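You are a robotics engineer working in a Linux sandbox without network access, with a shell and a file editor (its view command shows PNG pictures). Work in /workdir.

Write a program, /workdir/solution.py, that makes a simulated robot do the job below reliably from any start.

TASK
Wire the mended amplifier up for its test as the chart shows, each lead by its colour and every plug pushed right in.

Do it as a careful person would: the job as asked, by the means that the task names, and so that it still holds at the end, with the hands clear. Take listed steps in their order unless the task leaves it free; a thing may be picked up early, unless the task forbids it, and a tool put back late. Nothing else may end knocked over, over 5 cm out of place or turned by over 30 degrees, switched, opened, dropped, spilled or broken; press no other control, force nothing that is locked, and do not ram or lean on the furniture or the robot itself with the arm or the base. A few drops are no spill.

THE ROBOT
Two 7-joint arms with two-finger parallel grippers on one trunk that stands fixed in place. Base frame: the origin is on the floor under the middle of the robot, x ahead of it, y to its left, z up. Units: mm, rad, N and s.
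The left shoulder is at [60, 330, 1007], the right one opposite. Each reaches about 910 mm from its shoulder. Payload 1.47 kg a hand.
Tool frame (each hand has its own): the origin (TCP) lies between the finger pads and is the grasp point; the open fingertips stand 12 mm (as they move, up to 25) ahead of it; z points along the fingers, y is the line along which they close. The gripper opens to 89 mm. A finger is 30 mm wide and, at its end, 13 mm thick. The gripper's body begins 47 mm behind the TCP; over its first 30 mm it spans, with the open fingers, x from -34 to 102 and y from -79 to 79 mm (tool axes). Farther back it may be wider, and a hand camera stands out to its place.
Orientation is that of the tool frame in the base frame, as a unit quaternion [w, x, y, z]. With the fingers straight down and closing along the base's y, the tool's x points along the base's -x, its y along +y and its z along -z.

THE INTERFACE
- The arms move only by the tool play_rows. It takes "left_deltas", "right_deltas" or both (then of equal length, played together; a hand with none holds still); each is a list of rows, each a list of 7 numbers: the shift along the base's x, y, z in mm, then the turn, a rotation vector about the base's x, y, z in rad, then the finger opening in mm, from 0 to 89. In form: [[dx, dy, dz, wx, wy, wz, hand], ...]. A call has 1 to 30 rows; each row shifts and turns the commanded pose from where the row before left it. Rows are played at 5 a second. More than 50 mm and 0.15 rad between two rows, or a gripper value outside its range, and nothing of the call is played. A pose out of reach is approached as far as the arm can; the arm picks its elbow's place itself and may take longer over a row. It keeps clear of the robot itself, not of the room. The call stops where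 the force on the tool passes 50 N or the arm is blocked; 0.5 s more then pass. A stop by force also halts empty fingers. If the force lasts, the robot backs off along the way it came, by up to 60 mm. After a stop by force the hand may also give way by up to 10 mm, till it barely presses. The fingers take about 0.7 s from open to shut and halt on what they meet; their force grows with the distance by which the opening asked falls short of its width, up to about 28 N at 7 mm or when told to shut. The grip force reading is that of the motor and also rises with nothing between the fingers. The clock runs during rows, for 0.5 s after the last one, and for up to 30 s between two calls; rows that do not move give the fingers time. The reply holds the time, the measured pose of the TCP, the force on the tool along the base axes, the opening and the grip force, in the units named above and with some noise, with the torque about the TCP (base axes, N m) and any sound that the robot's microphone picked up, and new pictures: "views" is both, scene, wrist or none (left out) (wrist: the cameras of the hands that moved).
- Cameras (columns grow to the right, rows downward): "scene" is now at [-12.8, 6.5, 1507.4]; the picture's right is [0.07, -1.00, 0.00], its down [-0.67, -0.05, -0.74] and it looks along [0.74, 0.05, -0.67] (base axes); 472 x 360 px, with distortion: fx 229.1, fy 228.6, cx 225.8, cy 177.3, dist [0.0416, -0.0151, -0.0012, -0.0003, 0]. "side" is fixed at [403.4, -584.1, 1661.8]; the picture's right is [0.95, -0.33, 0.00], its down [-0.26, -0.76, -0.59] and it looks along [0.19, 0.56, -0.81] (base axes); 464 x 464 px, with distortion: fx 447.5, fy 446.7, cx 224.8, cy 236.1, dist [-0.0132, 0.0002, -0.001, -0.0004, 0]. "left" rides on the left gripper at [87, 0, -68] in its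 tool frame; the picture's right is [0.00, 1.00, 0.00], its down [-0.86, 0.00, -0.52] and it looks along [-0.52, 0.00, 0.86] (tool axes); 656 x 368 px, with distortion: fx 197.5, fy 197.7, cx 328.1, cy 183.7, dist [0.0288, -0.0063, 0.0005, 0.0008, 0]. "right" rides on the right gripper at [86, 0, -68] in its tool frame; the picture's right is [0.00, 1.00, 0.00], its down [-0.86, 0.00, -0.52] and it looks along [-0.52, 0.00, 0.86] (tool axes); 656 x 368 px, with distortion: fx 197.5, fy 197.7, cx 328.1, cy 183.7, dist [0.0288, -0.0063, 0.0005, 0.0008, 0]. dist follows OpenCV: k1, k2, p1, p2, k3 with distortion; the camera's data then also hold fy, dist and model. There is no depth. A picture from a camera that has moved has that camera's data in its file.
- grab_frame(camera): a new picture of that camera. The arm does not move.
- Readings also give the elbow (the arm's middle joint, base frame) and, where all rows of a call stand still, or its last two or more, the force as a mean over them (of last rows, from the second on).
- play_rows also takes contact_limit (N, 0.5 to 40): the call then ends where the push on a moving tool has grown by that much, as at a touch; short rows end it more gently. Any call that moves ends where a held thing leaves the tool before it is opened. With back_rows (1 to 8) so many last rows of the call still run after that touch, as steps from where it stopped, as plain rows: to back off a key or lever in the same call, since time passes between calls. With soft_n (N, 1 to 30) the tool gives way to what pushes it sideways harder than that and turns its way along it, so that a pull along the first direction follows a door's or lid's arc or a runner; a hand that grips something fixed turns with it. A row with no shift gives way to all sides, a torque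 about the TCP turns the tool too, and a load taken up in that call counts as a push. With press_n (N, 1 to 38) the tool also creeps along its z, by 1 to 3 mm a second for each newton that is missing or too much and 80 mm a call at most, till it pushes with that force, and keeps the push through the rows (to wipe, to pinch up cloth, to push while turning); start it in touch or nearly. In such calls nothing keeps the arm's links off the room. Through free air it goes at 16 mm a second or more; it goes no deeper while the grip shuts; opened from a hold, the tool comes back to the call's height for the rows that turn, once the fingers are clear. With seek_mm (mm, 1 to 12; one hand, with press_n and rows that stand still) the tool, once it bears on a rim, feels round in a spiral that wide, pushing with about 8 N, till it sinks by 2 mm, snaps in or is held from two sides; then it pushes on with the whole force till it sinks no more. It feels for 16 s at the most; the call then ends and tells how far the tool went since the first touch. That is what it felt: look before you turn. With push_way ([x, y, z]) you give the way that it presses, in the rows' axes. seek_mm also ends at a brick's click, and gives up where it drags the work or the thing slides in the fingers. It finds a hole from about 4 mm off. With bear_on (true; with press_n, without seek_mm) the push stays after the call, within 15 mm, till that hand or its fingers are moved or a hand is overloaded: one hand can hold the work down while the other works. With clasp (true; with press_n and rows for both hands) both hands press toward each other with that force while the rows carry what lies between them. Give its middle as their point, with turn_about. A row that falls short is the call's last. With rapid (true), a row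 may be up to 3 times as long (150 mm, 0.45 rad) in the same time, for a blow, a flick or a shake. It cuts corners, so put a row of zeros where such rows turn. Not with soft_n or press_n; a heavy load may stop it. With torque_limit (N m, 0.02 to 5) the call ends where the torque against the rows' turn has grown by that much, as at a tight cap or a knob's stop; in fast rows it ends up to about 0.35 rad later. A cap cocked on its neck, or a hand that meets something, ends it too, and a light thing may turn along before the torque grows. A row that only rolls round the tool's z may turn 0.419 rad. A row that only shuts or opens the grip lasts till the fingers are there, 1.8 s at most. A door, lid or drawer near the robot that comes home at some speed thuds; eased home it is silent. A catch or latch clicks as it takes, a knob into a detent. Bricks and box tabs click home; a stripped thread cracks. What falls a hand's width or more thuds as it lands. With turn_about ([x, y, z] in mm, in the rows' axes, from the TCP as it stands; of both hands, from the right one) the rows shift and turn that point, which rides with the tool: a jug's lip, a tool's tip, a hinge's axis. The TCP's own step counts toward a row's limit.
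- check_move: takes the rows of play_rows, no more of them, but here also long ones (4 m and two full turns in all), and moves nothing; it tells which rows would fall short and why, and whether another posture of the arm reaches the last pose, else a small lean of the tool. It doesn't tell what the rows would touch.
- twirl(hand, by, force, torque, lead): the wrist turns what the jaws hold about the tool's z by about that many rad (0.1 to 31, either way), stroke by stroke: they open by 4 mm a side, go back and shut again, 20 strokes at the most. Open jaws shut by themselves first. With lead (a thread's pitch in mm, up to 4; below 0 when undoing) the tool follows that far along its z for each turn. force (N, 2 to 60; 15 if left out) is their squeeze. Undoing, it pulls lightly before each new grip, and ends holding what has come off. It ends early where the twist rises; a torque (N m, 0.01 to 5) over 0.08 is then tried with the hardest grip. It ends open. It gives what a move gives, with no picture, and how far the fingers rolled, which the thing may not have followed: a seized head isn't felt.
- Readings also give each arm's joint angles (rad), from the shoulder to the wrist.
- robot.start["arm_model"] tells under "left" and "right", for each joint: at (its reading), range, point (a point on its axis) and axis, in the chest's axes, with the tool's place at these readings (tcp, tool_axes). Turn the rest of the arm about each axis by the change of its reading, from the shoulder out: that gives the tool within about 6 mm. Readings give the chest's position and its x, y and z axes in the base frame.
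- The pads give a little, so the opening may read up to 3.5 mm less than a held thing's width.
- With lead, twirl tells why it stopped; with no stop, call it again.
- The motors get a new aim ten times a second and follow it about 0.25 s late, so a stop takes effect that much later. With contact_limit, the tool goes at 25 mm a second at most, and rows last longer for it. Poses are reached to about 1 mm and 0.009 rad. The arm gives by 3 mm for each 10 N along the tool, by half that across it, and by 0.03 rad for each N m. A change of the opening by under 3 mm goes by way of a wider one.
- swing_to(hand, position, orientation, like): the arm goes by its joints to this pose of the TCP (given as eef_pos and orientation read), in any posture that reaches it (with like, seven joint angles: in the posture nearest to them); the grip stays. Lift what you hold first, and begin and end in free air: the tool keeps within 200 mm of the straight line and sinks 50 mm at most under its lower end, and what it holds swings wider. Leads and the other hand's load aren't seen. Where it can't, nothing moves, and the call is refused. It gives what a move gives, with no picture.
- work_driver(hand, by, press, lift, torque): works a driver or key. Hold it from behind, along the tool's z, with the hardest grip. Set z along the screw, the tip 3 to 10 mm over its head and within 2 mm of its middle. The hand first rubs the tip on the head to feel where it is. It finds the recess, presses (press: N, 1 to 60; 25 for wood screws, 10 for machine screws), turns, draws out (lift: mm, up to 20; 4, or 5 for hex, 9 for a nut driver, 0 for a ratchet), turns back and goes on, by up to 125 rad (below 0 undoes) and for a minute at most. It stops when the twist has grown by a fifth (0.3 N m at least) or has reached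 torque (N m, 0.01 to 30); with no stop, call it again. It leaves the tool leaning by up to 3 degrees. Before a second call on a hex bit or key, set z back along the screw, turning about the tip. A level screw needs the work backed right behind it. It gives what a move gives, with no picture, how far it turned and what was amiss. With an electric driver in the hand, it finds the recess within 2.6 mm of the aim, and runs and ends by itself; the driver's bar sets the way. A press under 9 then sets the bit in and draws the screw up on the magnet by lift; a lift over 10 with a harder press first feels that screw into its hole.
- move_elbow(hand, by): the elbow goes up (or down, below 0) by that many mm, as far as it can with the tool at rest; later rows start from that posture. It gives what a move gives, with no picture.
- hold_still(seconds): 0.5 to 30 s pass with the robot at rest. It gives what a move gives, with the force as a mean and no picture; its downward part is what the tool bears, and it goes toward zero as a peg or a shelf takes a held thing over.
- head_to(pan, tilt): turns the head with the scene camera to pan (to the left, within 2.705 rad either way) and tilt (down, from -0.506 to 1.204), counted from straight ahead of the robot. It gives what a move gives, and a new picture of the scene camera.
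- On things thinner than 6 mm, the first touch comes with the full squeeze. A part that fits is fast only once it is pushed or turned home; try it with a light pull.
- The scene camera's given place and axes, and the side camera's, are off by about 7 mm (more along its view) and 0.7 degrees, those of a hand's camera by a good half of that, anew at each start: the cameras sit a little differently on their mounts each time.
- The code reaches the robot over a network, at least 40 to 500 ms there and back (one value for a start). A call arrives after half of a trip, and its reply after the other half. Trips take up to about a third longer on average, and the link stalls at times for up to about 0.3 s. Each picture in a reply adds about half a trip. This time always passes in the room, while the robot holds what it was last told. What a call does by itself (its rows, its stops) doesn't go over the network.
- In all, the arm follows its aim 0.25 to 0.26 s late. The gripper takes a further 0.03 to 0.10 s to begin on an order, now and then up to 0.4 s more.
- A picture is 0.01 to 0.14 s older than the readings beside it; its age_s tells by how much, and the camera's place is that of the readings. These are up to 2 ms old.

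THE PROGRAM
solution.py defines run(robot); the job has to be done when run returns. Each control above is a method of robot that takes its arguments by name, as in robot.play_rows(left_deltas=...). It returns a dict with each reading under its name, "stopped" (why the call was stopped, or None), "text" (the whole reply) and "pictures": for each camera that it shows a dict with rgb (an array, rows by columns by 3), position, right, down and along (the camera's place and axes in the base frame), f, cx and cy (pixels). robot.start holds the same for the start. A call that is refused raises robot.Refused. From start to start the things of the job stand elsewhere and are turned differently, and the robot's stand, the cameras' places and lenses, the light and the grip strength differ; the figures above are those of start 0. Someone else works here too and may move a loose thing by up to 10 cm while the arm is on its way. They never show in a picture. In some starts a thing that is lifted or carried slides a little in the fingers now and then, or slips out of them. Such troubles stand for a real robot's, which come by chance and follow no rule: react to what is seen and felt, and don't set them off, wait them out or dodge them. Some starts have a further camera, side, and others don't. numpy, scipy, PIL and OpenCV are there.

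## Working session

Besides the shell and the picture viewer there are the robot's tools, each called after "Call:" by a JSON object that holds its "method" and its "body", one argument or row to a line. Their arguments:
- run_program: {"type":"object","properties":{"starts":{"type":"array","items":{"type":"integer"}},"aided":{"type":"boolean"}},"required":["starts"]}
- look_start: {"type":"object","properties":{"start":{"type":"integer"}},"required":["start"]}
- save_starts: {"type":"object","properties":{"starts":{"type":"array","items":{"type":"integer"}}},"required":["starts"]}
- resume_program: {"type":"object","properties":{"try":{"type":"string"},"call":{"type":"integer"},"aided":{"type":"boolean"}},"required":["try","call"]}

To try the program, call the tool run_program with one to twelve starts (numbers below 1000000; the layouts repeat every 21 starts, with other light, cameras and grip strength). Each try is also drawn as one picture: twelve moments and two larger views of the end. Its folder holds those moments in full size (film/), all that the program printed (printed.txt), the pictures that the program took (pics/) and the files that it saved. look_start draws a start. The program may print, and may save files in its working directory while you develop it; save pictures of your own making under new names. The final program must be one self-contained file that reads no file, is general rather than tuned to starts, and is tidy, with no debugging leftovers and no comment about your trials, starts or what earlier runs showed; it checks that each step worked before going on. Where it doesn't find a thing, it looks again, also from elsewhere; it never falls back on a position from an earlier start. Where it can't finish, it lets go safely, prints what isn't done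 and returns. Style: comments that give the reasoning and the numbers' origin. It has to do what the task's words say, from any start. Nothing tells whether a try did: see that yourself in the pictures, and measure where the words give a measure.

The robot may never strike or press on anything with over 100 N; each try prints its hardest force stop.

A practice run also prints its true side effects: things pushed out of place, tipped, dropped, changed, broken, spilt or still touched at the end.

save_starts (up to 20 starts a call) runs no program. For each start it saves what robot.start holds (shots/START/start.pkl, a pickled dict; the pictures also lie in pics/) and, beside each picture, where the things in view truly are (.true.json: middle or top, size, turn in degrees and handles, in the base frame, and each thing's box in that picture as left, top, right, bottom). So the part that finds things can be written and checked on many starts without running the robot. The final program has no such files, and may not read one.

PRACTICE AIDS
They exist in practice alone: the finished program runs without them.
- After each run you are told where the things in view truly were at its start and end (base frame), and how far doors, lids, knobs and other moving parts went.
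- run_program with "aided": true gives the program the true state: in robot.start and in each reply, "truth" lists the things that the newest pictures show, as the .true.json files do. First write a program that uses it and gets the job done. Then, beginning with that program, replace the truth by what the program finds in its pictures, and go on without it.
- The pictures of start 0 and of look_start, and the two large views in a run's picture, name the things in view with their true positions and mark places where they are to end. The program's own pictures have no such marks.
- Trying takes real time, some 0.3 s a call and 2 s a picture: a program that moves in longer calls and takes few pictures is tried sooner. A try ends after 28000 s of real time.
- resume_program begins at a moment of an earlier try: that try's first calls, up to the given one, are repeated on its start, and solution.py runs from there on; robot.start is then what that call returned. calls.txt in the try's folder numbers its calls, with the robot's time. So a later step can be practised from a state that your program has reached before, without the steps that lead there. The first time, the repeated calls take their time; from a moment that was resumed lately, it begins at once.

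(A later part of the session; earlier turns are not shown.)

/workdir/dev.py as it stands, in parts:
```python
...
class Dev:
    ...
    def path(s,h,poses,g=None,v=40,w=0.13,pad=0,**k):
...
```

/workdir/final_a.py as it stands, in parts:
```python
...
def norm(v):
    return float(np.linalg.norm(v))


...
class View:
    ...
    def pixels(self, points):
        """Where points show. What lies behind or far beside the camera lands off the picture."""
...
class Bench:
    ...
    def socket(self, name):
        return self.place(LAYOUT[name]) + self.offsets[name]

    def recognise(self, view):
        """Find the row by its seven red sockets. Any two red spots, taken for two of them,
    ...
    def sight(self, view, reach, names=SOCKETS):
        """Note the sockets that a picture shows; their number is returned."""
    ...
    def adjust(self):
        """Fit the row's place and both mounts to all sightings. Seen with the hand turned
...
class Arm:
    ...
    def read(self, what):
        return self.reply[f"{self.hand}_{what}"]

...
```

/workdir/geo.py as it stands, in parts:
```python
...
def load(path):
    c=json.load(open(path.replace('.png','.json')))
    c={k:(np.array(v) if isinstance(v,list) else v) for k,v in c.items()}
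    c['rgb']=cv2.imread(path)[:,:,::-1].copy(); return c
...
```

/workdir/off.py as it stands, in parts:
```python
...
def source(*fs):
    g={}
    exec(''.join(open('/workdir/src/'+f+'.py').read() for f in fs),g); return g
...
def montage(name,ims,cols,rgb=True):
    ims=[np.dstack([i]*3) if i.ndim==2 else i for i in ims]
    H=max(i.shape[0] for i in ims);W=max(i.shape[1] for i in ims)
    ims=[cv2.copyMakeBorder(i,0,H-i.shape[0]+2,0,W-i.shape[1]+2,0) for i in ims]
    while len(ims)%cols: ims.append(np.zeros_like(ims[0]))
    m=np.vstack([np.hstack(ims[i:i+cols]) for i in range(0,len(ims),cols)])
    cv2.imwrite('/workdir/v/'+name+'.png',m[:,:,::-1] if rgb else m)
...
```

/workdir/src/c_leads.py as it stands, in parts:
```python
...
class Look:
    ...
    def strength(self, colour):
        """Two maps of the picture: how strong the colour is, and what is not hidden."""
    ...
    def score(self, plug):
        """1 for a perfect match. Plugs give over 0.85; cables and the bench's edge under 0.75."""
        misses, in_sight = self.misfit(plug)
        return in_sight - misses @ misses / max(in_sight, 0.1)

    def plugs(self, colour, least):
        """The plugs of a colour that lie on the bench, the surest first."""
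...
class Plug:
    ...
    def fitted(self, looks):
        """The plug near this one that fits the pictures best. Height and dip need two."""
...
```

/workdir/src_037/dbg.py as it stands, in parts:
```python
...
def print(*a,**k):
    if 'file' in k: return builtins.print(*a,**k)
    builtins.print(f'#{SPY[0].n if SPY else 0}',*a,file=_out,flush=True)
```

View /workdir/runs/038_start88/film.png

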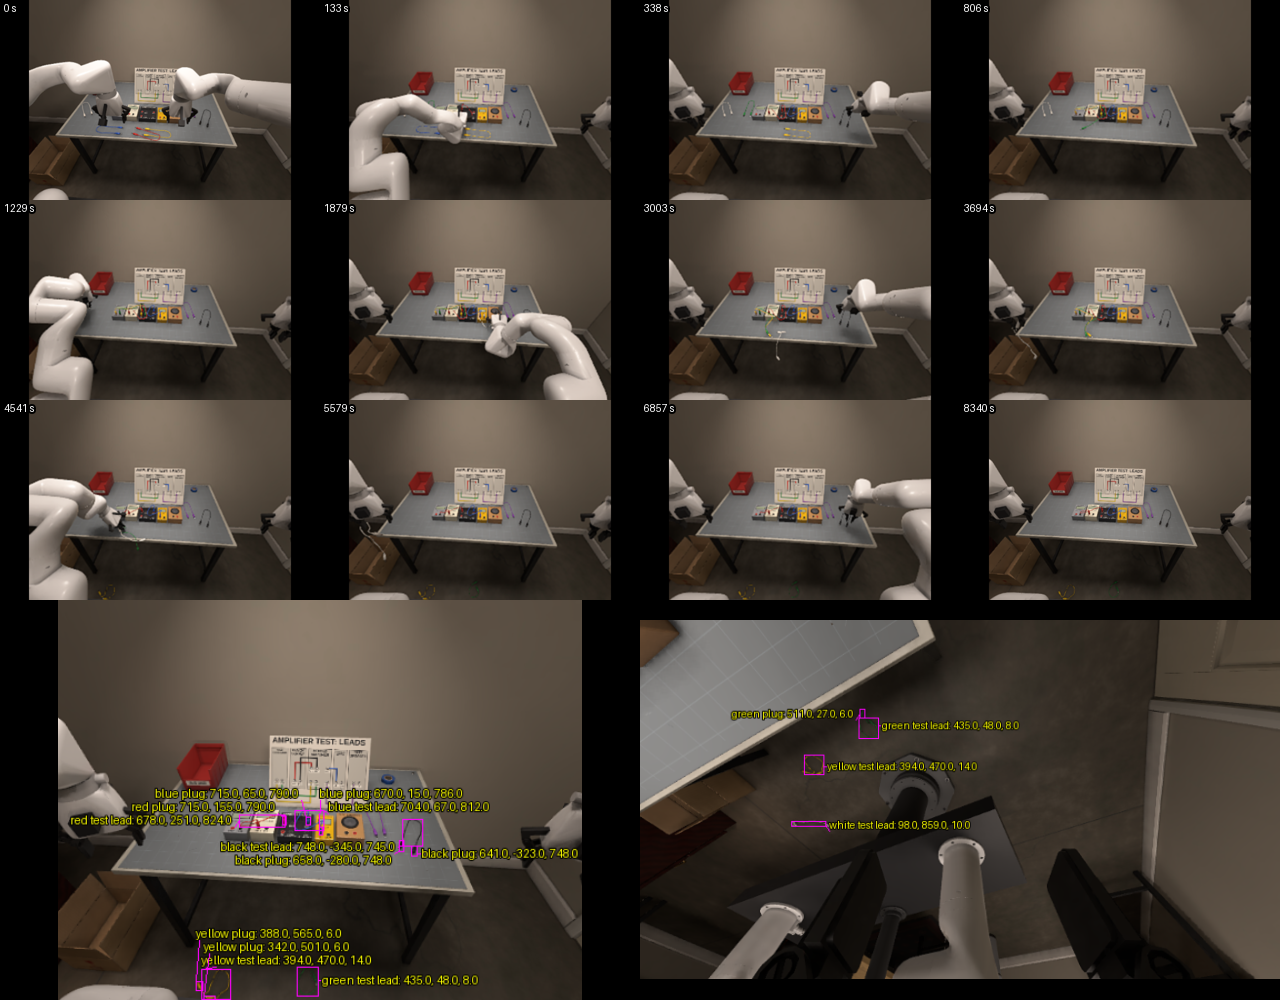

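```bash
cd /workdir; ls runs/038_start88/pics | head -70 | tr '\n' ' '; cat pics.py; cat src/dbg.py | head -120
```

```text
000_left.json 000_left.png 000_right.json 000_right.png 000_scene.json 000_scene.png 000_side.json 000_side.png 005_left.json 005_left.png 008_left.json 008_left.png 010_left.json 010_left.png 013_left.json 013_left.png 019_right.json 019_right.png 022_right.json 022_right.png 024_right.json 024_right.png 027_right.json 027_right.png 033_left.json 033_left.png 036_left.json 036_left.png 038_left.json 038_left.png 072_left.json 072_left.png 074_left.json 074_left.png 076_left.json 076_left.png 1032_left.json 1032_left.png 1034_left.json 1034_left.png 1038_right.json 1038_right.png 1042_left.json 1042_left.png 1046_right.json 1046_right.png 104_left.json 104_left.png 1050_left.json 1050_left.png 1054_right.json 1054_right.png 1056_right.json 1056_right.png 1060_left.json 1060_left.png 1062_left.json 1062_left.png 1066_right.json 1066_right.png 1070_left.json 1070_left.png 1074_right.json 1074_right.png 1079_left.json 1079_left.png 107_left.json 107_left.png 1096_left.json 1096_left.png from off import *
# pics.py run call...  : pictures by Spy call number
run=sys.argv[1]; L=pickle.load(open(f'runs/{run}/log.pkl','rb')); ims=[]
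for a in sys.argv[2:]:
    if a.startswith('@'): run=a[1:]; L=pickle.load(open(f'runs/{run}/log.pkl','rb')); continue
    n=int(a)
    while not L[n][2].get('pictures'): n+=1
    im=rgb(list(L[n][2]['pictures'].values())[-1]); cv2.putText(im,f'{run} #{n}',(5,18),0,0.6,(255,255,0),1); ims.append(im)
montage('a',ims,2)

import pickle, time, os, builtins
np.set_printoptions(precision=1,suppress=True,linewidth=200)
KNOWN={'red': ['supply +12 V', 'amplifier V+'], 'yellow': ['generator OUT', 'amplifier IN'], 'green': ['generator COM', 'amplifier COM'], 'blue': ['amplifier SPK+', 'meter A'], 'purple': ['amplifier SPK-', 'speaker -'], 'white': ['meter COM', 'speaker +'], 'black': ['supply 0 V', 'amplifier GND']}
Plug.__repr__=lambda p:f"({p.middle[0]:.0f},{p.middle[1]:.0f},{p.middle[2]:.1f} y{wrap(p.yaw):.0f} d{p.dip:.0f} s{p.score:.2f})"
SPY=[]
def _small(o):
    o=dict(o)
    o['pictures']={c:dict(p,rgb=cv2.imencode('.jpg',np.asarray(p['rgb'],np.uint8)[:,:,::-1],[cv2.IMWRITE_JPEG_QUALITY,93,cv2.IMWRITE_JPEG_SAMPLING_FACTOR,cv2.IMWRITE_JPEG_SAMPLING_FACTOR_444])[1].tobytes()) for c,p in (o.get('pictures') or {}).items()}
    return o
class Spy:
    def __init__(s,robot,verbose=True,log='calls.log'):
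        s.f=open(log,'w'); SPY.append(s)
        s.r=robot; s.start=robot.start; s.Refused=robot.Refused; s.log=[('start',{},_small(robot.start))]; s.n=0; s.verbose=verbose; s.t0=time.time()
    def keep(s,job):
        b=dict(job.bench.__dict__); b['sightings']=[]; pickle.dump(b,open('bench.pkl','wb'))
    def __getattr__(s,name):
        f=getattr(s.r,name)
        def g(**k):
            t=time.time(); o=f(**k); s.n+=1
            s.log.append((name,k,_small(o)))
            if s.verbose:
                extra=[l[:150].replace('the force on the tool changed by as much as was asked; the commanded pose now lies on the row','contact') for l in o['text'].split('\n') if not l.startswith(('left_','right_','time_s','chest','head pan','left joints','right joints','taken'))]
                opts={a:b for a,b in k.items() if not a.endswith('_deltas')}
                hs=[h for h in HANDS if h+'_deltas' in k or k.get('hand')==h]
                line=f"#{s.n} {name[:5]} {' '.join(f'{a[:4]}={b}' for a,b in opts.items()) if name!='swing_to' else ''}"
                if 'time_s' in o and name not in ('check_move','grab_frame'):
                    line+=f" t={o['time_s']}"
                    for h in hs: line+=f" {h[0]} n={len(k.get(h+'_deltas',[]))} p={np.array(o[h+'_eef_pos'])} F={np.array(o[h+'_force'])} w={o[h+'_grip_width']} q={np.array(o[h+'_joint angles'])}"
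                print(' '.join(line.split()), *( ['>>',extra] if extra else []),file=s.f,flush=True)
                heard=[l for l in extra if ('heard' in l and l!='heard: snap') or 'leant' in l]
                if heard: print('      ',heard)
            return o
        return g
    def save(s):
        pickle.dump(s.log,open('log.pkl','wb')); print('real time',round(time.time()-s.t0))

_out=open('notes.txt','w')
def print(*a,**k):
    if 'file' in k: return builtins.print(*a,**k)
    builtins.print(f'#{SPY[0].n if SPY else 0}',*a,file=_out,flush=True)
```

```bash
cd /workdir; cat off.py | head -60; ls runs/038_start88/pics | grep json | sort -n | sed 's/.json//' | head -90 | tr '\n' ' '; cat runs/038_start88/pics/005_left.json; grep -n grab runs/038_start88/calls.txt | head -50 | awk '{printf "%s(%s) ", $1,$2}'
```

```text
import pickle,sys,os,glob,json
import numpy as np,cv2
np.set_printoptions(precision=2,suppress=True,linewidth=200)
def source(*fs):
    g={}
    exec(''.join(open('/workdir/src/'+f+'.py').read() for f in fs),g); return g
def views(run,g):
    out=[]
    for d in pickle.load(open(f'/workdir/runs/{run}/views.pkl','rb')):
        v=g['View'].__new__(g['View']); v.__dict__.update(d); out.append(v)
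    return out
def survey(run,g):
    vs=views(run,g); b=g['Bench'](); b.recognise(vs[0].mount(np.zeros(6)))
    for v in vs: b.sight(v,14); b.adjust()
    for v in vs: v.mount(b.mounts[v.hand])
    return b,vs
def montage(name,ims,cols,rgb=True):
    ims=[np.dstack([i]*3) if i.ndim==2 else i for i in ims]
    H=max(i.shape[0] for i in ims);W=max(i.shape[1] for i in ims)
    ims=[cv2.copyMakeBorder(i,0,H-i.shape[0]+2,0,W-i.shape[1]+2,0) for i in ims]
    while len(ims)%cols: ims.append(np.zeros_like(ims[0]))
    m=np.vstack([np.hstack(ims[i:i+cols]) for i in range(0,len(ims),cols)])
    cv2.imwrite('/workdir/v/'+name+'.png',m[:,:,::-1] if rgb else m)
def six(g):
    S=pickle.load(open('/workdir/survey6.pkl','rb')); out={}
    for s,(bd,vd) in S.items():
        b=g['Bench'](); b.__dict__.update(bd); vs=[]
        for d in vd:
            v=g['View'].__new__(g['View']); v.__dict__.update(d); vs.append(v)
        tr=pickle.load(open(f'/workdir/runs/006_start{s}/log.pkl','rb'))[0][2]['truth']
        out[s]=(b,vs,tr)
    return out
def replay(run,g,nsurvey=8):
    """bench and {call number: (view, truth, kind)} from a Spy log"""
    from scipy.spatial.transform import Rotation as Ro
    L=pickle.load(open(f'/workdir/runs/{run}/log.pkl','rb')); prev=L[0][2]; out={}; b=g['Bench']()
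    for n,(name,k,o) in enumerate(L):
        if 'left_eef_pos' in o: prev=o
        if name=='grab_frame' and k['camera'] in ('left','right'):
            h=k['camera']; w,x,y,z=prev[h+'_orientation']
            v=g['View'](dict(o['pictures'][h],rgb=rgb(o['pictures'][h])),h,(np.array(prev[h+'_eef_pos']),Ro.from_quat([x,y,z,w]).as_matrix()),prev[h+'_grip_width'])
            out[n]=(v,o.get('truth',[]))
    f=f'/workdir/runs/{run}/bench.pkl'
    if os.path.exists(f): b.__dict__.update(pickle.load(open(f,'rb')))
    else:
        for v,_ in list(out.values())[:nsurvey]:
            if b.origin is None: b.recognise(v)
            b.sight(v,14); b.adjust()
        b.sightings=[]; pickle.dump(b.__dict__,open(f,'wb'))
    for v,_ in out.values(): v.mount(b.mounts[v.hand])
    return b,out
def loadlog(run):
    return pickle.load(open(f'/workdir/runs/{run}/log.pkl','rb'))
def rgb(p):
    r=p['rgb']
    return cv2.imdecode(np.frombuffer(r,np.uint8),1)[:,:,::-1].copy() if isinstance(r,bytes) else np.array(r,np.uint8).copy()
000_left 000_right 000_scene 000_side 005_left 008_left 010_left 013_left 019_right 022_right 024_right 027_right 033_left 036_left 038_left 072_left 074_left 076_left 104_left 107_left 109_left 139_left 141_left 143_left 170_right 173_right 175_right 179_right 182_right 184_right 188_right 190_right 192_right 197_right 199_right 201_right 206_right 208_right 210_right 214_right 216_right 218_right 223_right 225_right 227_right 231_right 234_right 236_right 240_right 242_right 244_right 249_right 251_right 253_right 257_right 259_right 261_right 266_right 268_right 270_right 274_right 276_right 278_right 283_right 285_right 287_right 291_right 293_right 295_right 300_right 302_right 304_right 308_right 310_right 312_right 316_right 319_right 321_right 325_right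 327_right 329_right 333_right 335_right 337_right 342_left 344_left 346_left 374_left 376_left 378_left {"position": [492.5, 100.3, 1010.1], "right": [0.0002, 1.0, 0.0001], "down": [0.855, -0.0003, 0.5186], "along": [0.5186, -0.0, -0.855], "f": 197.5, "cx": 328.1, "cy": 183.7, "fy": 197.7, "dist": [0.0288, -0.0063, 0.0005, 0.0008, 0], "model": "radial", "age_s": 0.023}4:4(7.2) 6:6(14.2) 8:8(17.8) 10:10(21.5) 14:14(34.4) 16:16(42.2) 18:18(46.0) 20:20(50.1) 24:24(80.1) 26:26(85.6) 28:28(87.6) 54:54(150.0) 56:56(153.9) 58:58(156.0) 81:81(207.2) 83:83(212.2) 85:85(214.2) 111:111(275.2) 113:113(279.4) 115:115(281.4) 139:139(337.8) 141:141(341.3) 143:143(343.5) 147:147(352.5) 149:149(356.4) 151:151(358.4) 155:155(367.2) 157:157(371.0) 159:159(373.1) 163:163(381.6) 165:165(385.7) 167:167(387.7) 171:171(395.8) 173:173(399.5) 175:175(401.6) 179:179(408.8) 181:181(412.8) 183:183(414.9) 187:187(422.8) 189:189(426.8) 191:191(428.9) 195:195(436.8) 197:197(440.8) 199:199(442.8) 203:203(451.5) 205:205(455.2) 207:207(457.3) 211:211(464.8) 213:213(468.7) 215:215(470.8) 
```

```bash
cd /workdir; cat > raw.py <<'E'
from off import *
from PIL import Image
from scipy.spatial.transform import Rotation as Ro
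def rawview(g,run,name,opening=89.0):
    j=json.load(open(f'runs/{run}/pics/{name}.json')); j['rgb']=np.array(Image.open(f'runs/{run}/pics/{name}.png').convert('RGB'))
    cam=np.array([j[k] for k in ('right','down','along')]).T
    mount=np.array([[0,1,0],[-0.855,0,-0.5186],[-0.5186,0,0.855]]).T
    axes=cam@mount.T
    hand=name.split('_')[1]
    return g['View'](j,hand,(np.array(j['position'])-axes@np.array([87,0,-68.]),axes),opening)
def rawnames(run):
    return sorted((f[:-4] for f in os.listdir(f'runs/{run}/pics') if f.endswith('.png') and not f.startswith('000')),key=lambda s:int(s.split('_')[0]))
def rawbench(g,run):
    b=g['Bench']()
    for n in rawnames(run)[:8]:
        v=rawview(g,run,n)
        if b.origin is None: b.recognise(v)
        b.sight(v,14); e=b.adjust()
    return b
if __name__=='__main__':
    run=sys.argv[1]; N=rawnames(run); ims=[]
    for a in sys.argv[2:]:
        n=next(x for x in N if int(x.split('_')[0])>=int(a))
        im=np.array(Image.open(f'runs/{run}/pics/{n}.png').convert('RGB')); cv2.putText(im,n,(5,18),0,0.6,(255,255,0),1); ims.append(im)
    montage('a',ims,2)
E
python3 raw.py 038_start88 170 173 175 22 
```

```text
(no output)
```

View /workdir/v/a.png

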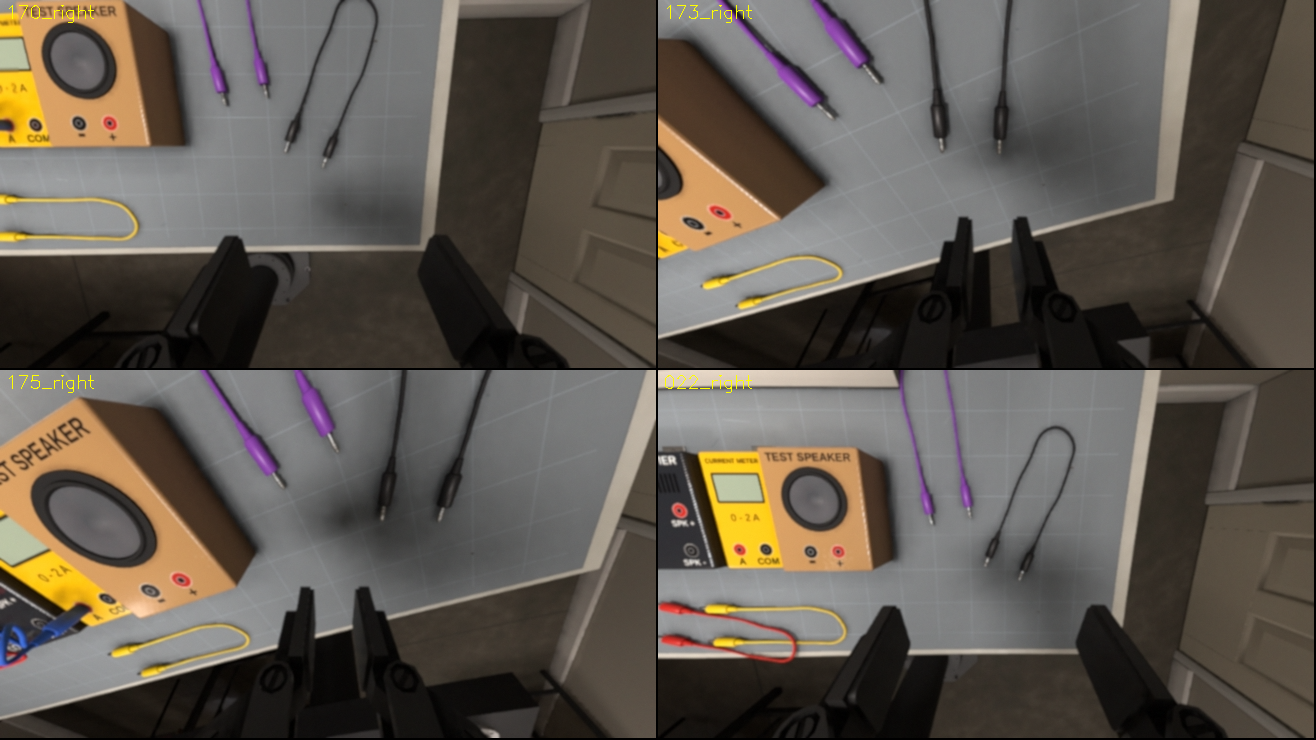

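```bash
cd /workdir; cat > blk.py <<'E'
from raw import *
g=source('a_base','b_bench','c_leads'); run='038_start88'
b=rawbench(g,run); print(b.origin,b.yaw); pickle.dump({k:v for k,v in b.__dict__.items() if k!='sightings'}|{'sightings':[]},open(f'runs/{run}/bench.pkl','wb'))
Plug=g['Plug']; Plug.__repr__=lambda p:f"({p.middle[0]:.0f},{p.middle[1]:.0f},{p.middle[2]:.1f} y{g['wrap'](p.yaw):.0f} d{p.dip:.0f} s{p.score:.2f})"
L=g['Look'](rawview(g,run,'170_right'),b); P=L.plugs('black',.6); print(P)
looks=[g['Look'](rawview(g,run,n,22),b) for n in ('173_right','175_right')]
for plug in P:
    gs=[Plug('black',plug.middle+g['UP']*l,plug.yaw+t,d) for t in (0,180) for l,d in ((0,0),(4,14),(9,28))]
    print([x.fitted(looks) for x in gs],[l.score(plug) for l in looks])
ims=[]
for l in [L]+looks:
    ims.append(np.clip(128+l.ratio*128,0,255).astype(np.uint8)); ims.append(np.clip(l.strength('black')[...,0]*400,0,255).astype(np.uint8))
montage('a',ims,2)
E
python3 blk.py
```

```text
[669.34 109.98 742.8 ] -0.08125688016422047
[(664,-282,748.3 y159 d0 s0.94), (646,-328,748.3 y160 d0 s0.92)]
[(664,-279,751.4 y166 d16 s0.20), (665,-278,755.0 y164 d24 s0.27), (664,-279,759.3 y163 d33 s0.23), (665,-277,754.5 y-15 d-13 s0.28), (667,-275,753.2 y-13 d17 s0.44), (667,-277,760.0 y-10 d46 s0.36)] [np.float64(-0.16533296121016283), np.float64(-0.14450806488642343)]
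[(649,-322,750.8 y167 d13 s0.76), (646,-320,757.1 y151 d44 s0.36), (647,-320,763.2 y145 d52 s0.34), (650,-321,752.3 y-15 d-9 s0.71), (650,-320,757.1 y-18 d7 s0.60), (652,-320,764.5 y-20 d25 s0.41)] [np.float64(-0.16134026851613736), np.float64(0.03159735946206821)]
```

View /workdir/v/a.png

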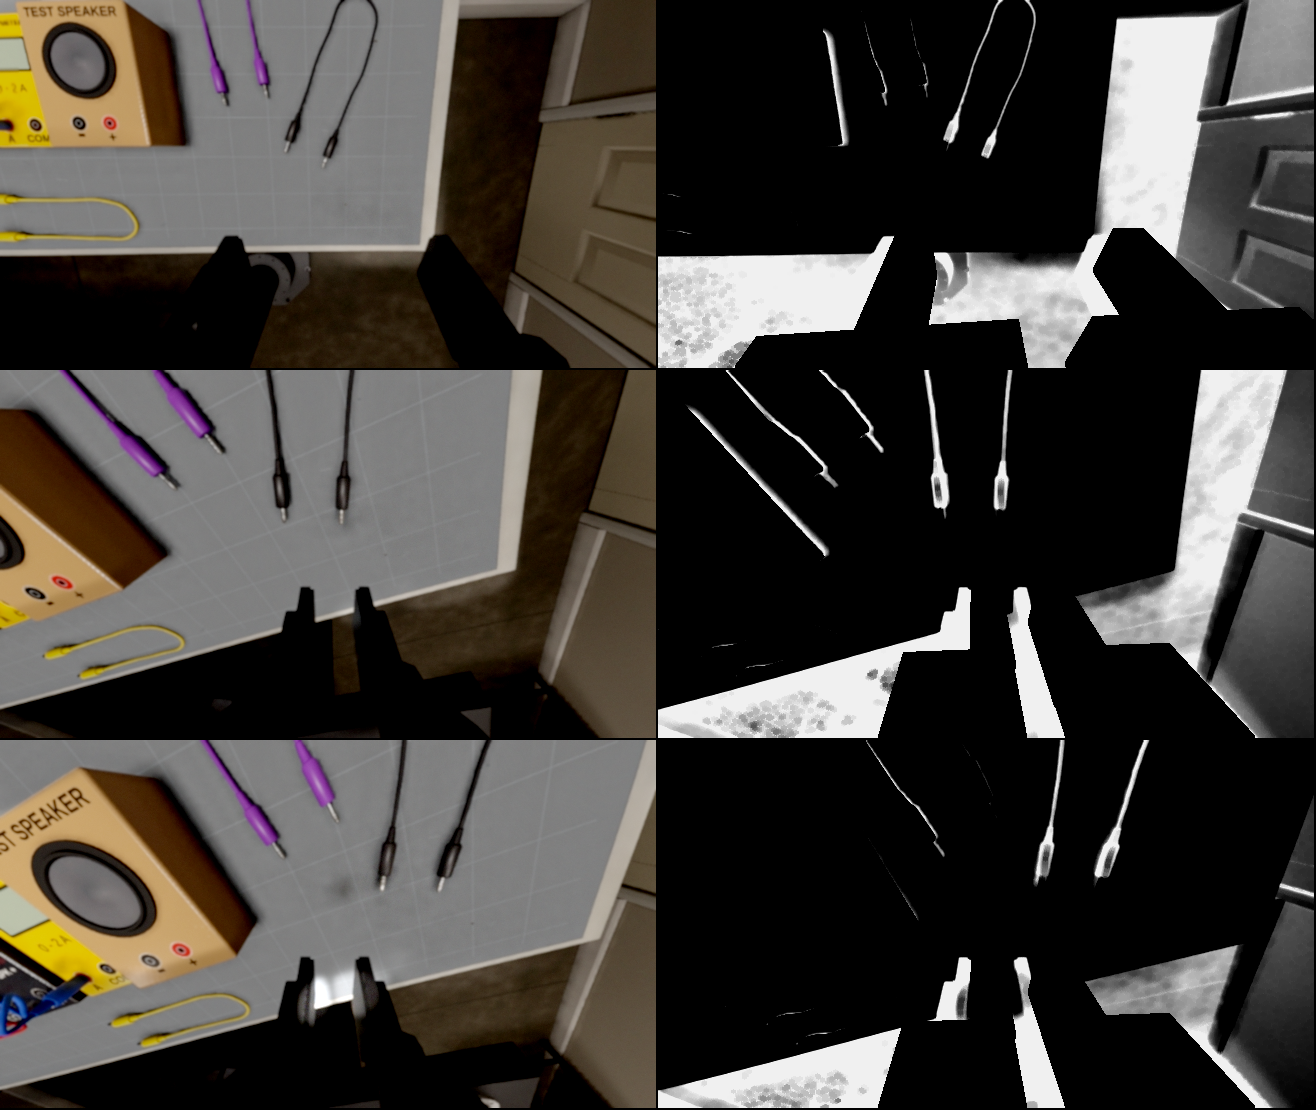

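```bash
cd /workdir; cat > cal.py <<'E'
from raw import *
g=source('a_base','b_bench','c_leads'); run=sys.argv[1]
b=g['Bench']()
for n in rawnames(run)[:8]:
    v=rawview(g,run,n)
    if b.origin is None: b.recognise(v)
    k=b.sight(v,14); e=b.adjust()
    print(n,k,round(e,2),b.origin,round(b.yaw,2),b.mounts['left'],b.mounts['right'])
for v,f in b.sightings:
    v.mount(b.mounts[v.hand]); print(v.hand,{k[:3]+k[-3:]:round(float(np.linalg.norm(v.pixels(b.socket(k))-p)),1) for k,p in f.items()})
ims=[]
for v,f in b.sightings:
    im=v.rgb.copy()
    for k in g['SOCKETS']: cv2.circle(im,tuple(np.round(v.pixels(b.socket(k))).astype(int).tolist()),2,(0,255,0),-1)
    for p in f.values(): cv2.circle(im,tuple(np.round(p).astype(int).tolist()),7,(255,0,255),1)
    ims.append(im)
montage('a',ims[4:],2)
E
python3 cal.py 038_start88
```

```text
005_left 11 0.0 [668.37 110.34 739.95] 0.09 [-0.   -0.    0.    0.01  0.4   0.24] [-0. -0.  0.  0.  0. -0.]
008_left 5 0.0 [670.07 109.9  740.35] -0.0 [-0.59  1.55  0.59 -0.33  0.79  1.47] [-0. -0. -0.  0.  0. -0.]
010_left 11 0.01 [670.   110.04 740.91] -0.01 [-0.3   1.11  0.26 -2.74  0.33  1.42] [-0.  0. -0. -0. -0.  0.]
013_left 11 0.02 [669.66 110.06 742.52] -0.02 [-0.27  1.41 -1.26 -3.61  0.31  1.68] [-0.  0. -0. -0. -0. -0.]
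019_right 5 0.03 [669.71 109.94 742.43] 0.03 [-0.16  1.57 -1.28 -3.03 -0.09  1.67] [-29.36  -1.09  21.29  -1.87  98.61 -10.61]
022_right 2 0.06 [669.82 109.66 742.42] 0.12 [-0.16  1.74 -1.57 -2.21 -0.21  2.56] [-29.75 -26.15  19.63 -90.83  88.14  -7.54]
024_right 1 0.07 [669.18 110.23 743.02] -0.13 [-0.25  2.46 -1.28  0.41  0.58  2.75] [-22.6   -0.93  13.55   6.5   77.77   3.53]
027_right 7 0.14 [669.34 109.98 742.8 ] -0.08 [-0.2   2.11 -1.4  -0.82  0.21  2.93] [-25.46  -2.17  14.25   2.24  81.5   -0.19]
left {'genOUT': 0.0, 'genCOM': 0.2, 'sup2 V': 0.2, 'sup0 V': 0.3, 'ampGND': 0.1, 'ampCOM': 0.1, 'ampPK-': 0.1, 'metr A': 0.5, 'metCOM': 0.9, 'sper -': 0.4, 'sper +': 0.5}
left {'genOUT': 0.1, 'genCOM': 0.2, 'sup2 V': 0.3, 'sup0 V': 0.2, 'ampCOM': 0.1}
left {'genOUT': 0.1, 'genCOM': 0.3, 'sup2 V': 0.2, 'amp V+': 0.0, 'ampGND': 0.1, 'ampPK+': 0.0, 'amp IN': 0.0, 'ampCOM': 0.1, 'ampPK-': 0.1, 'metr A': 0.9, 'metCOM': 1.1}
left {'genOUT': 0.1, 'genCOM': 0.2, 'sup2 V': 0.1, 'sup0 V': 0.2, 'ampGND': 0.2, 'ampCOM': 0.1, 'ampPK-': 0.2, 'metr A': 0.1, 'metCOM': 0.4, 'sper -': 0.2, 'sper +': 0.4}
right {'sup2 V': 1.2, 'metr A': 0.3, 'metCOM': 1.8, 'sper -': 0.2, 'sper +': 0.4}
right {'metCOM': 0.3, 'sper +': 4.1}
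right {'metCOM': 6.0}
right {'genCOM': 6.0, 'sup2 V': 8.9, 'sup0 V': 5.0, 'metr A': 1.9, 'metCOM': 0.9, 'sper -': 0.4, 'sper +': 2.5}
```

View /workdir/v/a.png

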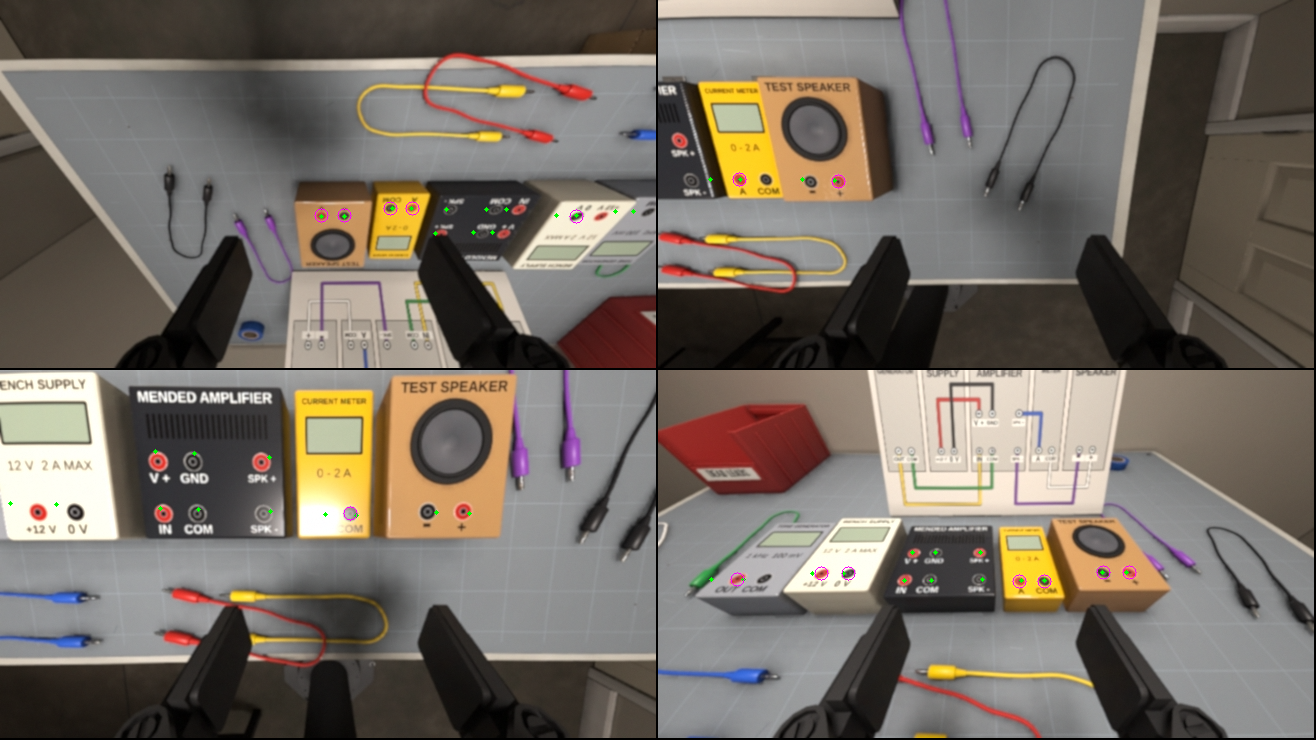

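```bash
cd /workdir; ls runs/038_start88/pics | grep json | sort -n | sed 's/.json//' | sed -n '85,175p' | tr '\n' ' '; python3 raw.py 038_start88 342 374 410 440 470 520
```

```text
342_left 344_left 346_left 374_left 376_left 378_left 403_left 405_left 407_left 435_left 437_left 439_left 465_right 467_right 469_right 477_right 480_right 482_right 486_right 488_right 490_right 498_right 500_right 502_right 506_right 509_right 511_right 519_right 521_right 523_right 527_right 529_right 531_right 540_right 542_right 544_right 548_right 550_right 552_right 560_right 562_right 564_right 568_right 570_right 572_right 581_right 583_right 585_right 589_right 591_right 593_right 601_right 603_right 605_right 610_right 612_right 614_right 622_right 624_right 626_right 630_right 632_right 634_right 638_right 640_right 643_right 647_right 649_right 651_right 659_right 661_right 663_right 667_left 669_left 671_left 685_left 687_left 689_left 718_right 720_right 722_right 726_right 758_right 760_right 762_right 766_right 769_right 771_right 775_right 789_left 826_left 
```

View /workdir/v/a.png

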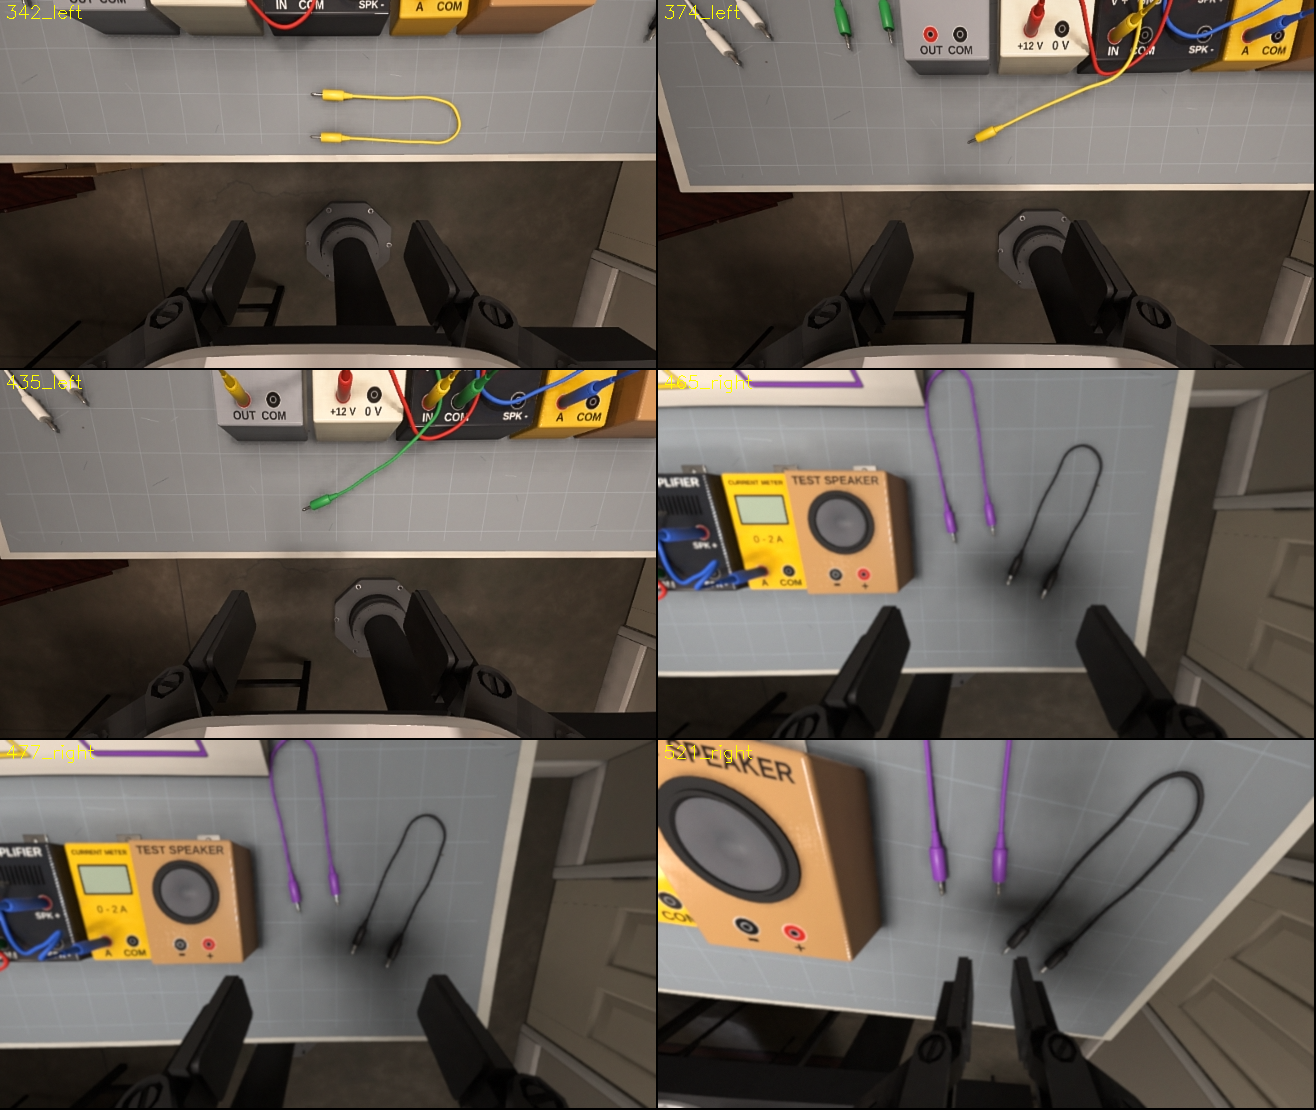

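```bash
cd /workdir; cp -r src src_038; nproc; cat ed.py; grep -n "sight(\|adjust(\|sightings" src/*.py mock.py t_*.py | grep -v "in_sight" | cut -c1-160; ls -d runs/022* runs/029* runs/03[678]* | wc -l
```

```text
2
s=None; p=None
def load(f):
    global s,p; p='src/'+f; s=open(p).read()
def save(): open(p,'w').write(s)
def rep(a,b,cnt=1):
    global s
    assert s.count(a)>=1,a
    s=s.replace(a,b,cnt)
def between(a,b,new):
    global s
    i=s.index(a); j=s.index(b,i) if b else len(s); s=s[:i]+new+s[j:]
src/b_bench.py:57:        self.sightings = []
src/b_bench.py:105:    def sight(self, view, reach, names=SOCKETS):
src/b_bench.py:111:            self.sightings.append((view, found))
src/b_bench.py:114:    def adjust(self):
src/b_bench.py:115:        """Fit the row's place and both mounts to all sightings. Seen with the hand turned
src/b_bench.py:132:                       - list(found.values())).ravel() / 0.15 for view, found in self.sightings]
src/dbg.py:16:        b=dict(job.bench.__dict__); b['sightings']=[]; pickle.dump(b,open('bench.pkl','wb'))
src/e_job.py:74:            if (self.bench.origin is not None or self.bench.recognise(view)) and self.bench.sight(view, 14) >= 4:
src/e_job.py:76:            if not self.bench.sightings:
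src/e_job.py:86:            bench.adjust()
src/e_job.py:91:                bench.sight(views[-1], 14)
src/e_job.py:92:                error = bench.adjust()
60grep: t_*.py: No such file or directory
```

```bash
cd /workdir; cat > calall.py <<'E'
from raw import *
from multiprocessing import Pool
import time
src=sys.argv[1]
def one(run):
    cv2.setNumThreads(1)
    g={}; exec(''.join(open(f'/workdir/{src}/'+f+'.py').read() for f in ('a_base','b_bench')),g)
    b=g['Bench'](); t=time.time()
    for n in rawnames(run)[:8]:
        v=rawview(g,run,n)
        if b.origin is None: b.recognise(v)
        b.sight(v,14); b.adjust()
    if hasattr(b,'review'): b.review()
    s=''
    for h in ('left','right'):
        es=[np.array([np.linalg.norm(v.mount(b.mounts[h]).pixels(b.socket(k))-p) for k,p in f.items()]) for v,f in b.sightings if v.hand==h]
        e=np.concatenate(es); s+=f" | {[int((x<0.7).sum()) for x in es]} bad {int((e>=0.7).sum())} m {np.round(b.mounts[h]).astype(int)}"
    return f"{run[:3]}/{run[9:]:>3} {np.round(b.origin,1)}{s} {time.time()-t:.0f}s",b.mounts,b.origin
runs=sorted(os.path.basename(d) for p in sys.argv[2:] for d in glob.glob(f'runs/{p}*'))
with Pool(int(os.cpu_count())) as p: R=p.map(one,runs,1)
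pickle.dump(dict(zip(runs,R)),open(f'cal_{src}.pkl','wb'))
for r in R: print(' '.join(r[0].split()))
E
OMP_NUM_THREADS=1 OPENBLAS_NUM_THREADS=1 timeout 550 python3 calall.py src_038 029 036 037 038
```

```text
029/ 46 [670.6 109.5 741.8] | [9, 5, 11, 11] bad 0 m [-1 -5 1 0 6 0] | [8, 5, 10, 10] bad 0 m [ 3 0 -2 1 -3 -4] 6s
029/ 52 [670.4 8.9 741.8] | [11, 5, 11, 11] bad 0 m [ 5 -1 -1 -10 -7 -5] | [10, 5, 10, 10] bad 0 m [ 2 3 6 1 -4 0] 6s
029/ 54 [669.2 60.3 741.9] | [8, 5, 11, 10] bad 0 m [ 4 0 -8 -2 3 9] | [8, 6, 10, 8] bad 2 m [-2 -1 -9 -3 -6 2] 7s
029/ 56 [669. 9.4 741.8] | [11, 5, 11, 11] bad 0 m [ 0 1 4 4 -4 -1] | [10, 5, 11, 11] bad 0 m [ 1 2 0 -12 -3 5] 6s
029/ 57 [670.2 58.9 741.9] | [11, 4, 11, 11] bad 0 m [ 1 2 4 -7 -12 2] | [10, 5, 10, 10] bad 0 m [ 2 -2 8 -2 -2 2] 6s
029/ 58 [670. 9.4 741.8] | [11, 5, 11, 11] bad 0 m [ 1 3 -2 2 5 -4] | [9, 5, 10, 10] bad 1 m [-1 0 -6 4 3 -4] 6s
029/ 59 [670.5 8.6 742.1] | [11, 5, 11, 10] bad 0 m [ 1 -4 9 1 -3 0] | [8, 5, 9, 9] bad 2 m [-3 1 -1 -2 4 -1] 7s
029/ 60 [670.4 8.8 742.1] | [11, 5, 11, 10] bad 0 m [ 2 2 3 1 -7 3] | [10, 5, 10, 11] bad 0 m [ 2 -1 -3 8 1 -2] 6s
029/ 61 [669.4 10.6 742.3] | [11, 5, 11, 10] bad 0 m [ 0 1 -1 2 2 1] | [8, 5, 11, 11] bad 0 m [ -3 -1 -2 -10 0 9] 6s
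029/ 63 [670.2 8.7 741.9] | [10, 5, 11, 10] bad 0 m [-2 1 4 -3 4 2] | [10, 5, 10, 10] bad 0 m [-3 1 5 -6 -7 -5] 6s
029/ 71 [670.4 9.6 741.7] | [11, 5, 11, 11] bad 0 m [ -2 -2 0 -10 -2 -1] | [8, 5, 10, 10] bad 0 m [-2 -1 -7 -9 6 1] 6s
029/ 92 [670.7 9.8 742. ] | [10, 4, 11, 10] bad 0 m [ -2 2 10 -5 -2 -10] | [11, 5, 10, 11] bad 0 m [-2 -4 6 5 7 3] 7s
036/134 [669. 10. 741.9] | [11, 5, 11, 12] bad 0 m [ 2 3 -5 4 5 0] | [11, 5, 11, 11] bad 0 m [-6 -5 1 -9 5 7] 6s
036/ 20 [668.9 8.5 741.6] | [8, 5, 11, 7] bad 1 m [-1 1 -2 -3 0 2] | [7, 5, 10, 11] bad 0 m [ 1 2 -5 -5 4 0] 9s
036/ 66 [669.8 58.9 741.6] | [8, 5, 11, 7] bad 1 m [ 2 2 -6 -1 -3 -3] | [11, 5, 10, 11] bad 0 m [ 0 1 -1 5 -3 0] 7s
036/ 67 [670.4 110.1 742. ] | [10, 5, 11, 11] bad 0 m [-1 -3 4 2 3 0] | [6, 5, 10, 10] bad 0 m [ 2 0 6 -1 -7 4] 6s
036/ 73 [669.8 8.5 742. ] | [9, 5, 11, 9] bad 1 m [-3 -1 -1 6 -1 1] | [6, 4, 10, 8] bad 1 m [ 1 2 -8 2 7 1] 8s
036/ 75 [669.4 59.7 742.3] | [11, 5, 11, 11] bad 0 m [-3 4 4 5 2 -7] | [9, 5, 10, 12] bad 0 m [-2 2 2 -2 3 0] 6s
036/ 77 [669.6 10.4 742.1] | [8, 5, 11, 10] bad 0 m [ 1 2 -6 -2 5 -2] | [10, 5, 10, 11] bad 0 m [ 0 -2 -5 -6 0 -3] 7s
036/ 78 [670. 60.2 741.8] | [11, 5, 11, 12] bad 0 m [ 4 -1 -1 0 0 2] | [10, 5, 10, 10] bad 0 m [-1 -2 6 -2 -6 9] 6s
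036/ 80 [670.8 9.4 741.6] | [11, 4, 11] bad 0 m [ 2 2 -13 -2 1 -2] | [10, 5, 10, 10] bad 0 m [-2 1 0 -9 6 3] 6s
036/ 81 [669.4 10.2 742.2] | [10, 5, 11, 10] bad 0 m [-3 0 6 1 2 6] | [10, 5, 10, 10] bad 0 m [ 3 -1 6 6 -2 -2] 6s
036/ 82 [670.1 8.8 741.8] | [8, 5, 11, 8] bad 0 m [ 3 -1 10 -11 2 -5] | [10, 5, 10, 9] bad 1 m [-2 1 2 -6 -1 -2] 7s
036/ 84 [668.7 9.8 742.1] | [11, 4, 11, 11] bad 0 m [-3 0 4 2 -4 0] | [8, 5, 10, 8] bad 0 m [ 1 2 -2 -4 1 5] 7s
037/102 [670.7 9.3 742. ] | [11, 5, 11, 10] bad 0 m [ 3 -3 4 -6 2 -7] | [10, 5, 10, 10] bad 0 m [-1 0 0 6 1 0] 6s
037/155 [669.9 9.1 741.9] | [11, 5, 11, 12] bad 0 m [ 5 -1 1 -6 4 3] | [9, 5, 11, 10] bad 0 m [-1 2 -2 0 3 9] 6s
037/ 64 [669.3 10.2 742.2] | [11, 4, 11, 12] bad 0 m [-1 2 5 1 -7 -6] | [9, 5, 10, 10] bad 0 m [ 1 -3 11 1 0 -6] 7s
037/ 65 [671. 9.5 741.4] | [9, 4, 11] bad 1 m [ 3 -1 -13 -3 1 0] | [7, 3, 10, 8] bad 4 m [-3 -3 4 -6 2 3] 8s
037/ 68 [669.7 9.1 741.9] | [11, 5, 11, 10] bad 0 m [ 4 -4 2 -3 0 6] | [8, 5, 10, 8] bad 0 m [-1 3 -1 -3 -2 2] 7s
037/ 69 [669. 9.4 742. ] | [8, 5, 11, 8] bad 0 m [ 0 0 -5 8 -1 -1] | [8, 5, 11, 9] bad 0 m [ -7 -2 2 -13 2 -1] 7s
037/ 70 [670.3 9.3 742.2] | [10, 5, 11, 11] bad 0 m [ 1 0 -2 2 -6 -2] | [8, 5, 10, 8] bad 0 m [ 3 -1 5 6 3 -2] 7s
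037/ 72 [670.8 9.4 742.4] | [11, 5, 11, 11] bad 0 m [ 4 2 12 -6 9 0] | [8, 5, 11, 8] bad 0 m [ 0 0 4 -6 6 2] 7s
037/ 74 [670.8 9.6 742. ] | [10, 5, 11, 10] bad 0 m [ 3 -4 -4 -11 8 6] | [11, 5, 10, 10] bad 0 m [-3 -3 3 8 -3 1] 7s
037/ 76 [670.5 9.8 742.2] | [9, 5, 11, 11] bad 0 m [ 0 -1 1 -3 -3 -9] | [10, 5, 11, 10] bad 0 m [-1 -1 -7 2 3 -1] 6s
037/ 79 [671.1 9.6 742.1] | [8, 4, 11, 9] bad 0 m [-2 2 -4 -7 -3 -4] | [11, 5, 11, 11] bad 0 m [-4 1 2 1 3 -1] 6s
037/ 83 [669.2 9.3 742.1] | [11, 4, 11, 11] bad 0 m [ 1 1 3 -1 -1 -5] | [10, 5, 11, 11] bad 0 m [ 1 2 7 -3 1 -1] 6s
038/ 85 [669.4 8.7 742.3] | [11, 5, 11, 10] bad 0 m [ 1 -2 0 -4 2 2] | [8, 5, 11, 6] bad 2 m [-2 2 -7 -4 1 3] 7s
038/ 86 [670.6 10.1 742. ] | [8, 4, 11, 8] bad 0 m [-3 4 -4 -3 -1 4] | [8, 5, 10, 11] bad 0 m [ 0 0 -12 11 -5 2] 8s
038/ 87 [669.4 59.4 741.7] | [11, 5, 11, 10] bad 0 m [ 2 2 -3 1 2 1] | [10, 5, 10, 11] bad 0 m [ 1 -4 4 -4 1 2] 7s
038/ 88 [669.3 110. 742.8] | [10, 5, 9, 11] bad 3 m [ 0 2 -1 -1 0 3] | [3, 1, 0, 1] bad 10 m [-25 -2 14 2 82 0] 9s
038/ 89 [670.3 8.7 741.8] | [10, 5, 11, 10] bad 0 m [ 3 -2 1 -2 0 -8] | [10, 5, 10, 12] bad 0 m [ 1 -2 -1 -13 8 -1] 7s
038/ 90 [669.5 9.8 741.8] | [10, 5, 11, 10] bad 0 m [ 2 0 -2 4 -2 2] | [9, 5, 10, 11] bad 0 m [-1 0 -7 -3 5 -4] 9s
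038/ 91 [669.1 9.6 742.1] | [8, 5, 10, 10] bad 0 m [-1 0 -6 -1 -1 4] | [9, 5, 10, 10] bad 0 m [-3 -2 -1 -3 -6 -3] 8s
038/ 93 [669.6 9.2 742.1] | [11, 5, 11, 12] bad 0 m [-1 -2 -9 -4 0 -5] | [8, 5, 10, 8] bad 0 m [-2 1 -1 -2 2 3] 8s
038/ 94 [669.3 10.5 742. ] | [11, 5, 11, 11] bad 0 m [ 1 -3 0 -4 4 9] | [9, 5, 10, 10] bad 0 m [ 1 -4 9 -1 -5 1] 7s
038/ 95 [670.5 8.7 741.9] | [11, 6, 10, 10] bad 0 m [-4 -2 0 3 -2 0] | [9, 5, 10, 10] bad 0 m [ 2 -4 -3 -8 -1 -7] 7s
038/ 96 [669. 59.2 741.6] | [8, 5, 10, 8] bad 0 m [ 2 -2 -8 0 -1 2] | [7, 5, 10, 10] bad 0 m [ 1 2 3 -15 10 2] 8s
038/ 97 [669.1 9.4 742.2] | [9, 5, 11, 11] bad 0 m [ 2 6 -2 -10 4 0] | [8, 5, 10, 8] bad 2 m [ 4 2 0 10 5 -5] 8s
```

```bash
cd /workdir; python3 - <<'E'
from off import *
ims=[]
for f in ('04_1229s','05_1879s','06_3003s','07_3694s','08_4541s','09_5579s'):
    im=cv2.imread(f'runs/038_start88/film/{f}.png'); print(im.shape); im=cv2.resize(im,None,fx=1.35,fy=1.35,interpolation=cv2.INTER_CUBIC)[100:420]; cv2.putText(im,f,(5,18),0,0.6,(0,255,255),1); ims.append(im)
montage('a',ims,2,False)
E
grep -v -E "play_rows$|grab_frame$|swing_to$" runs/038_start88/calls.txt | head
```

```text
(400, 640, 3)
(400, 640, 3)
(400, 640, 3)
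(400, 640, 3)
(400, 640, 3)
(400, 640, 3)
```

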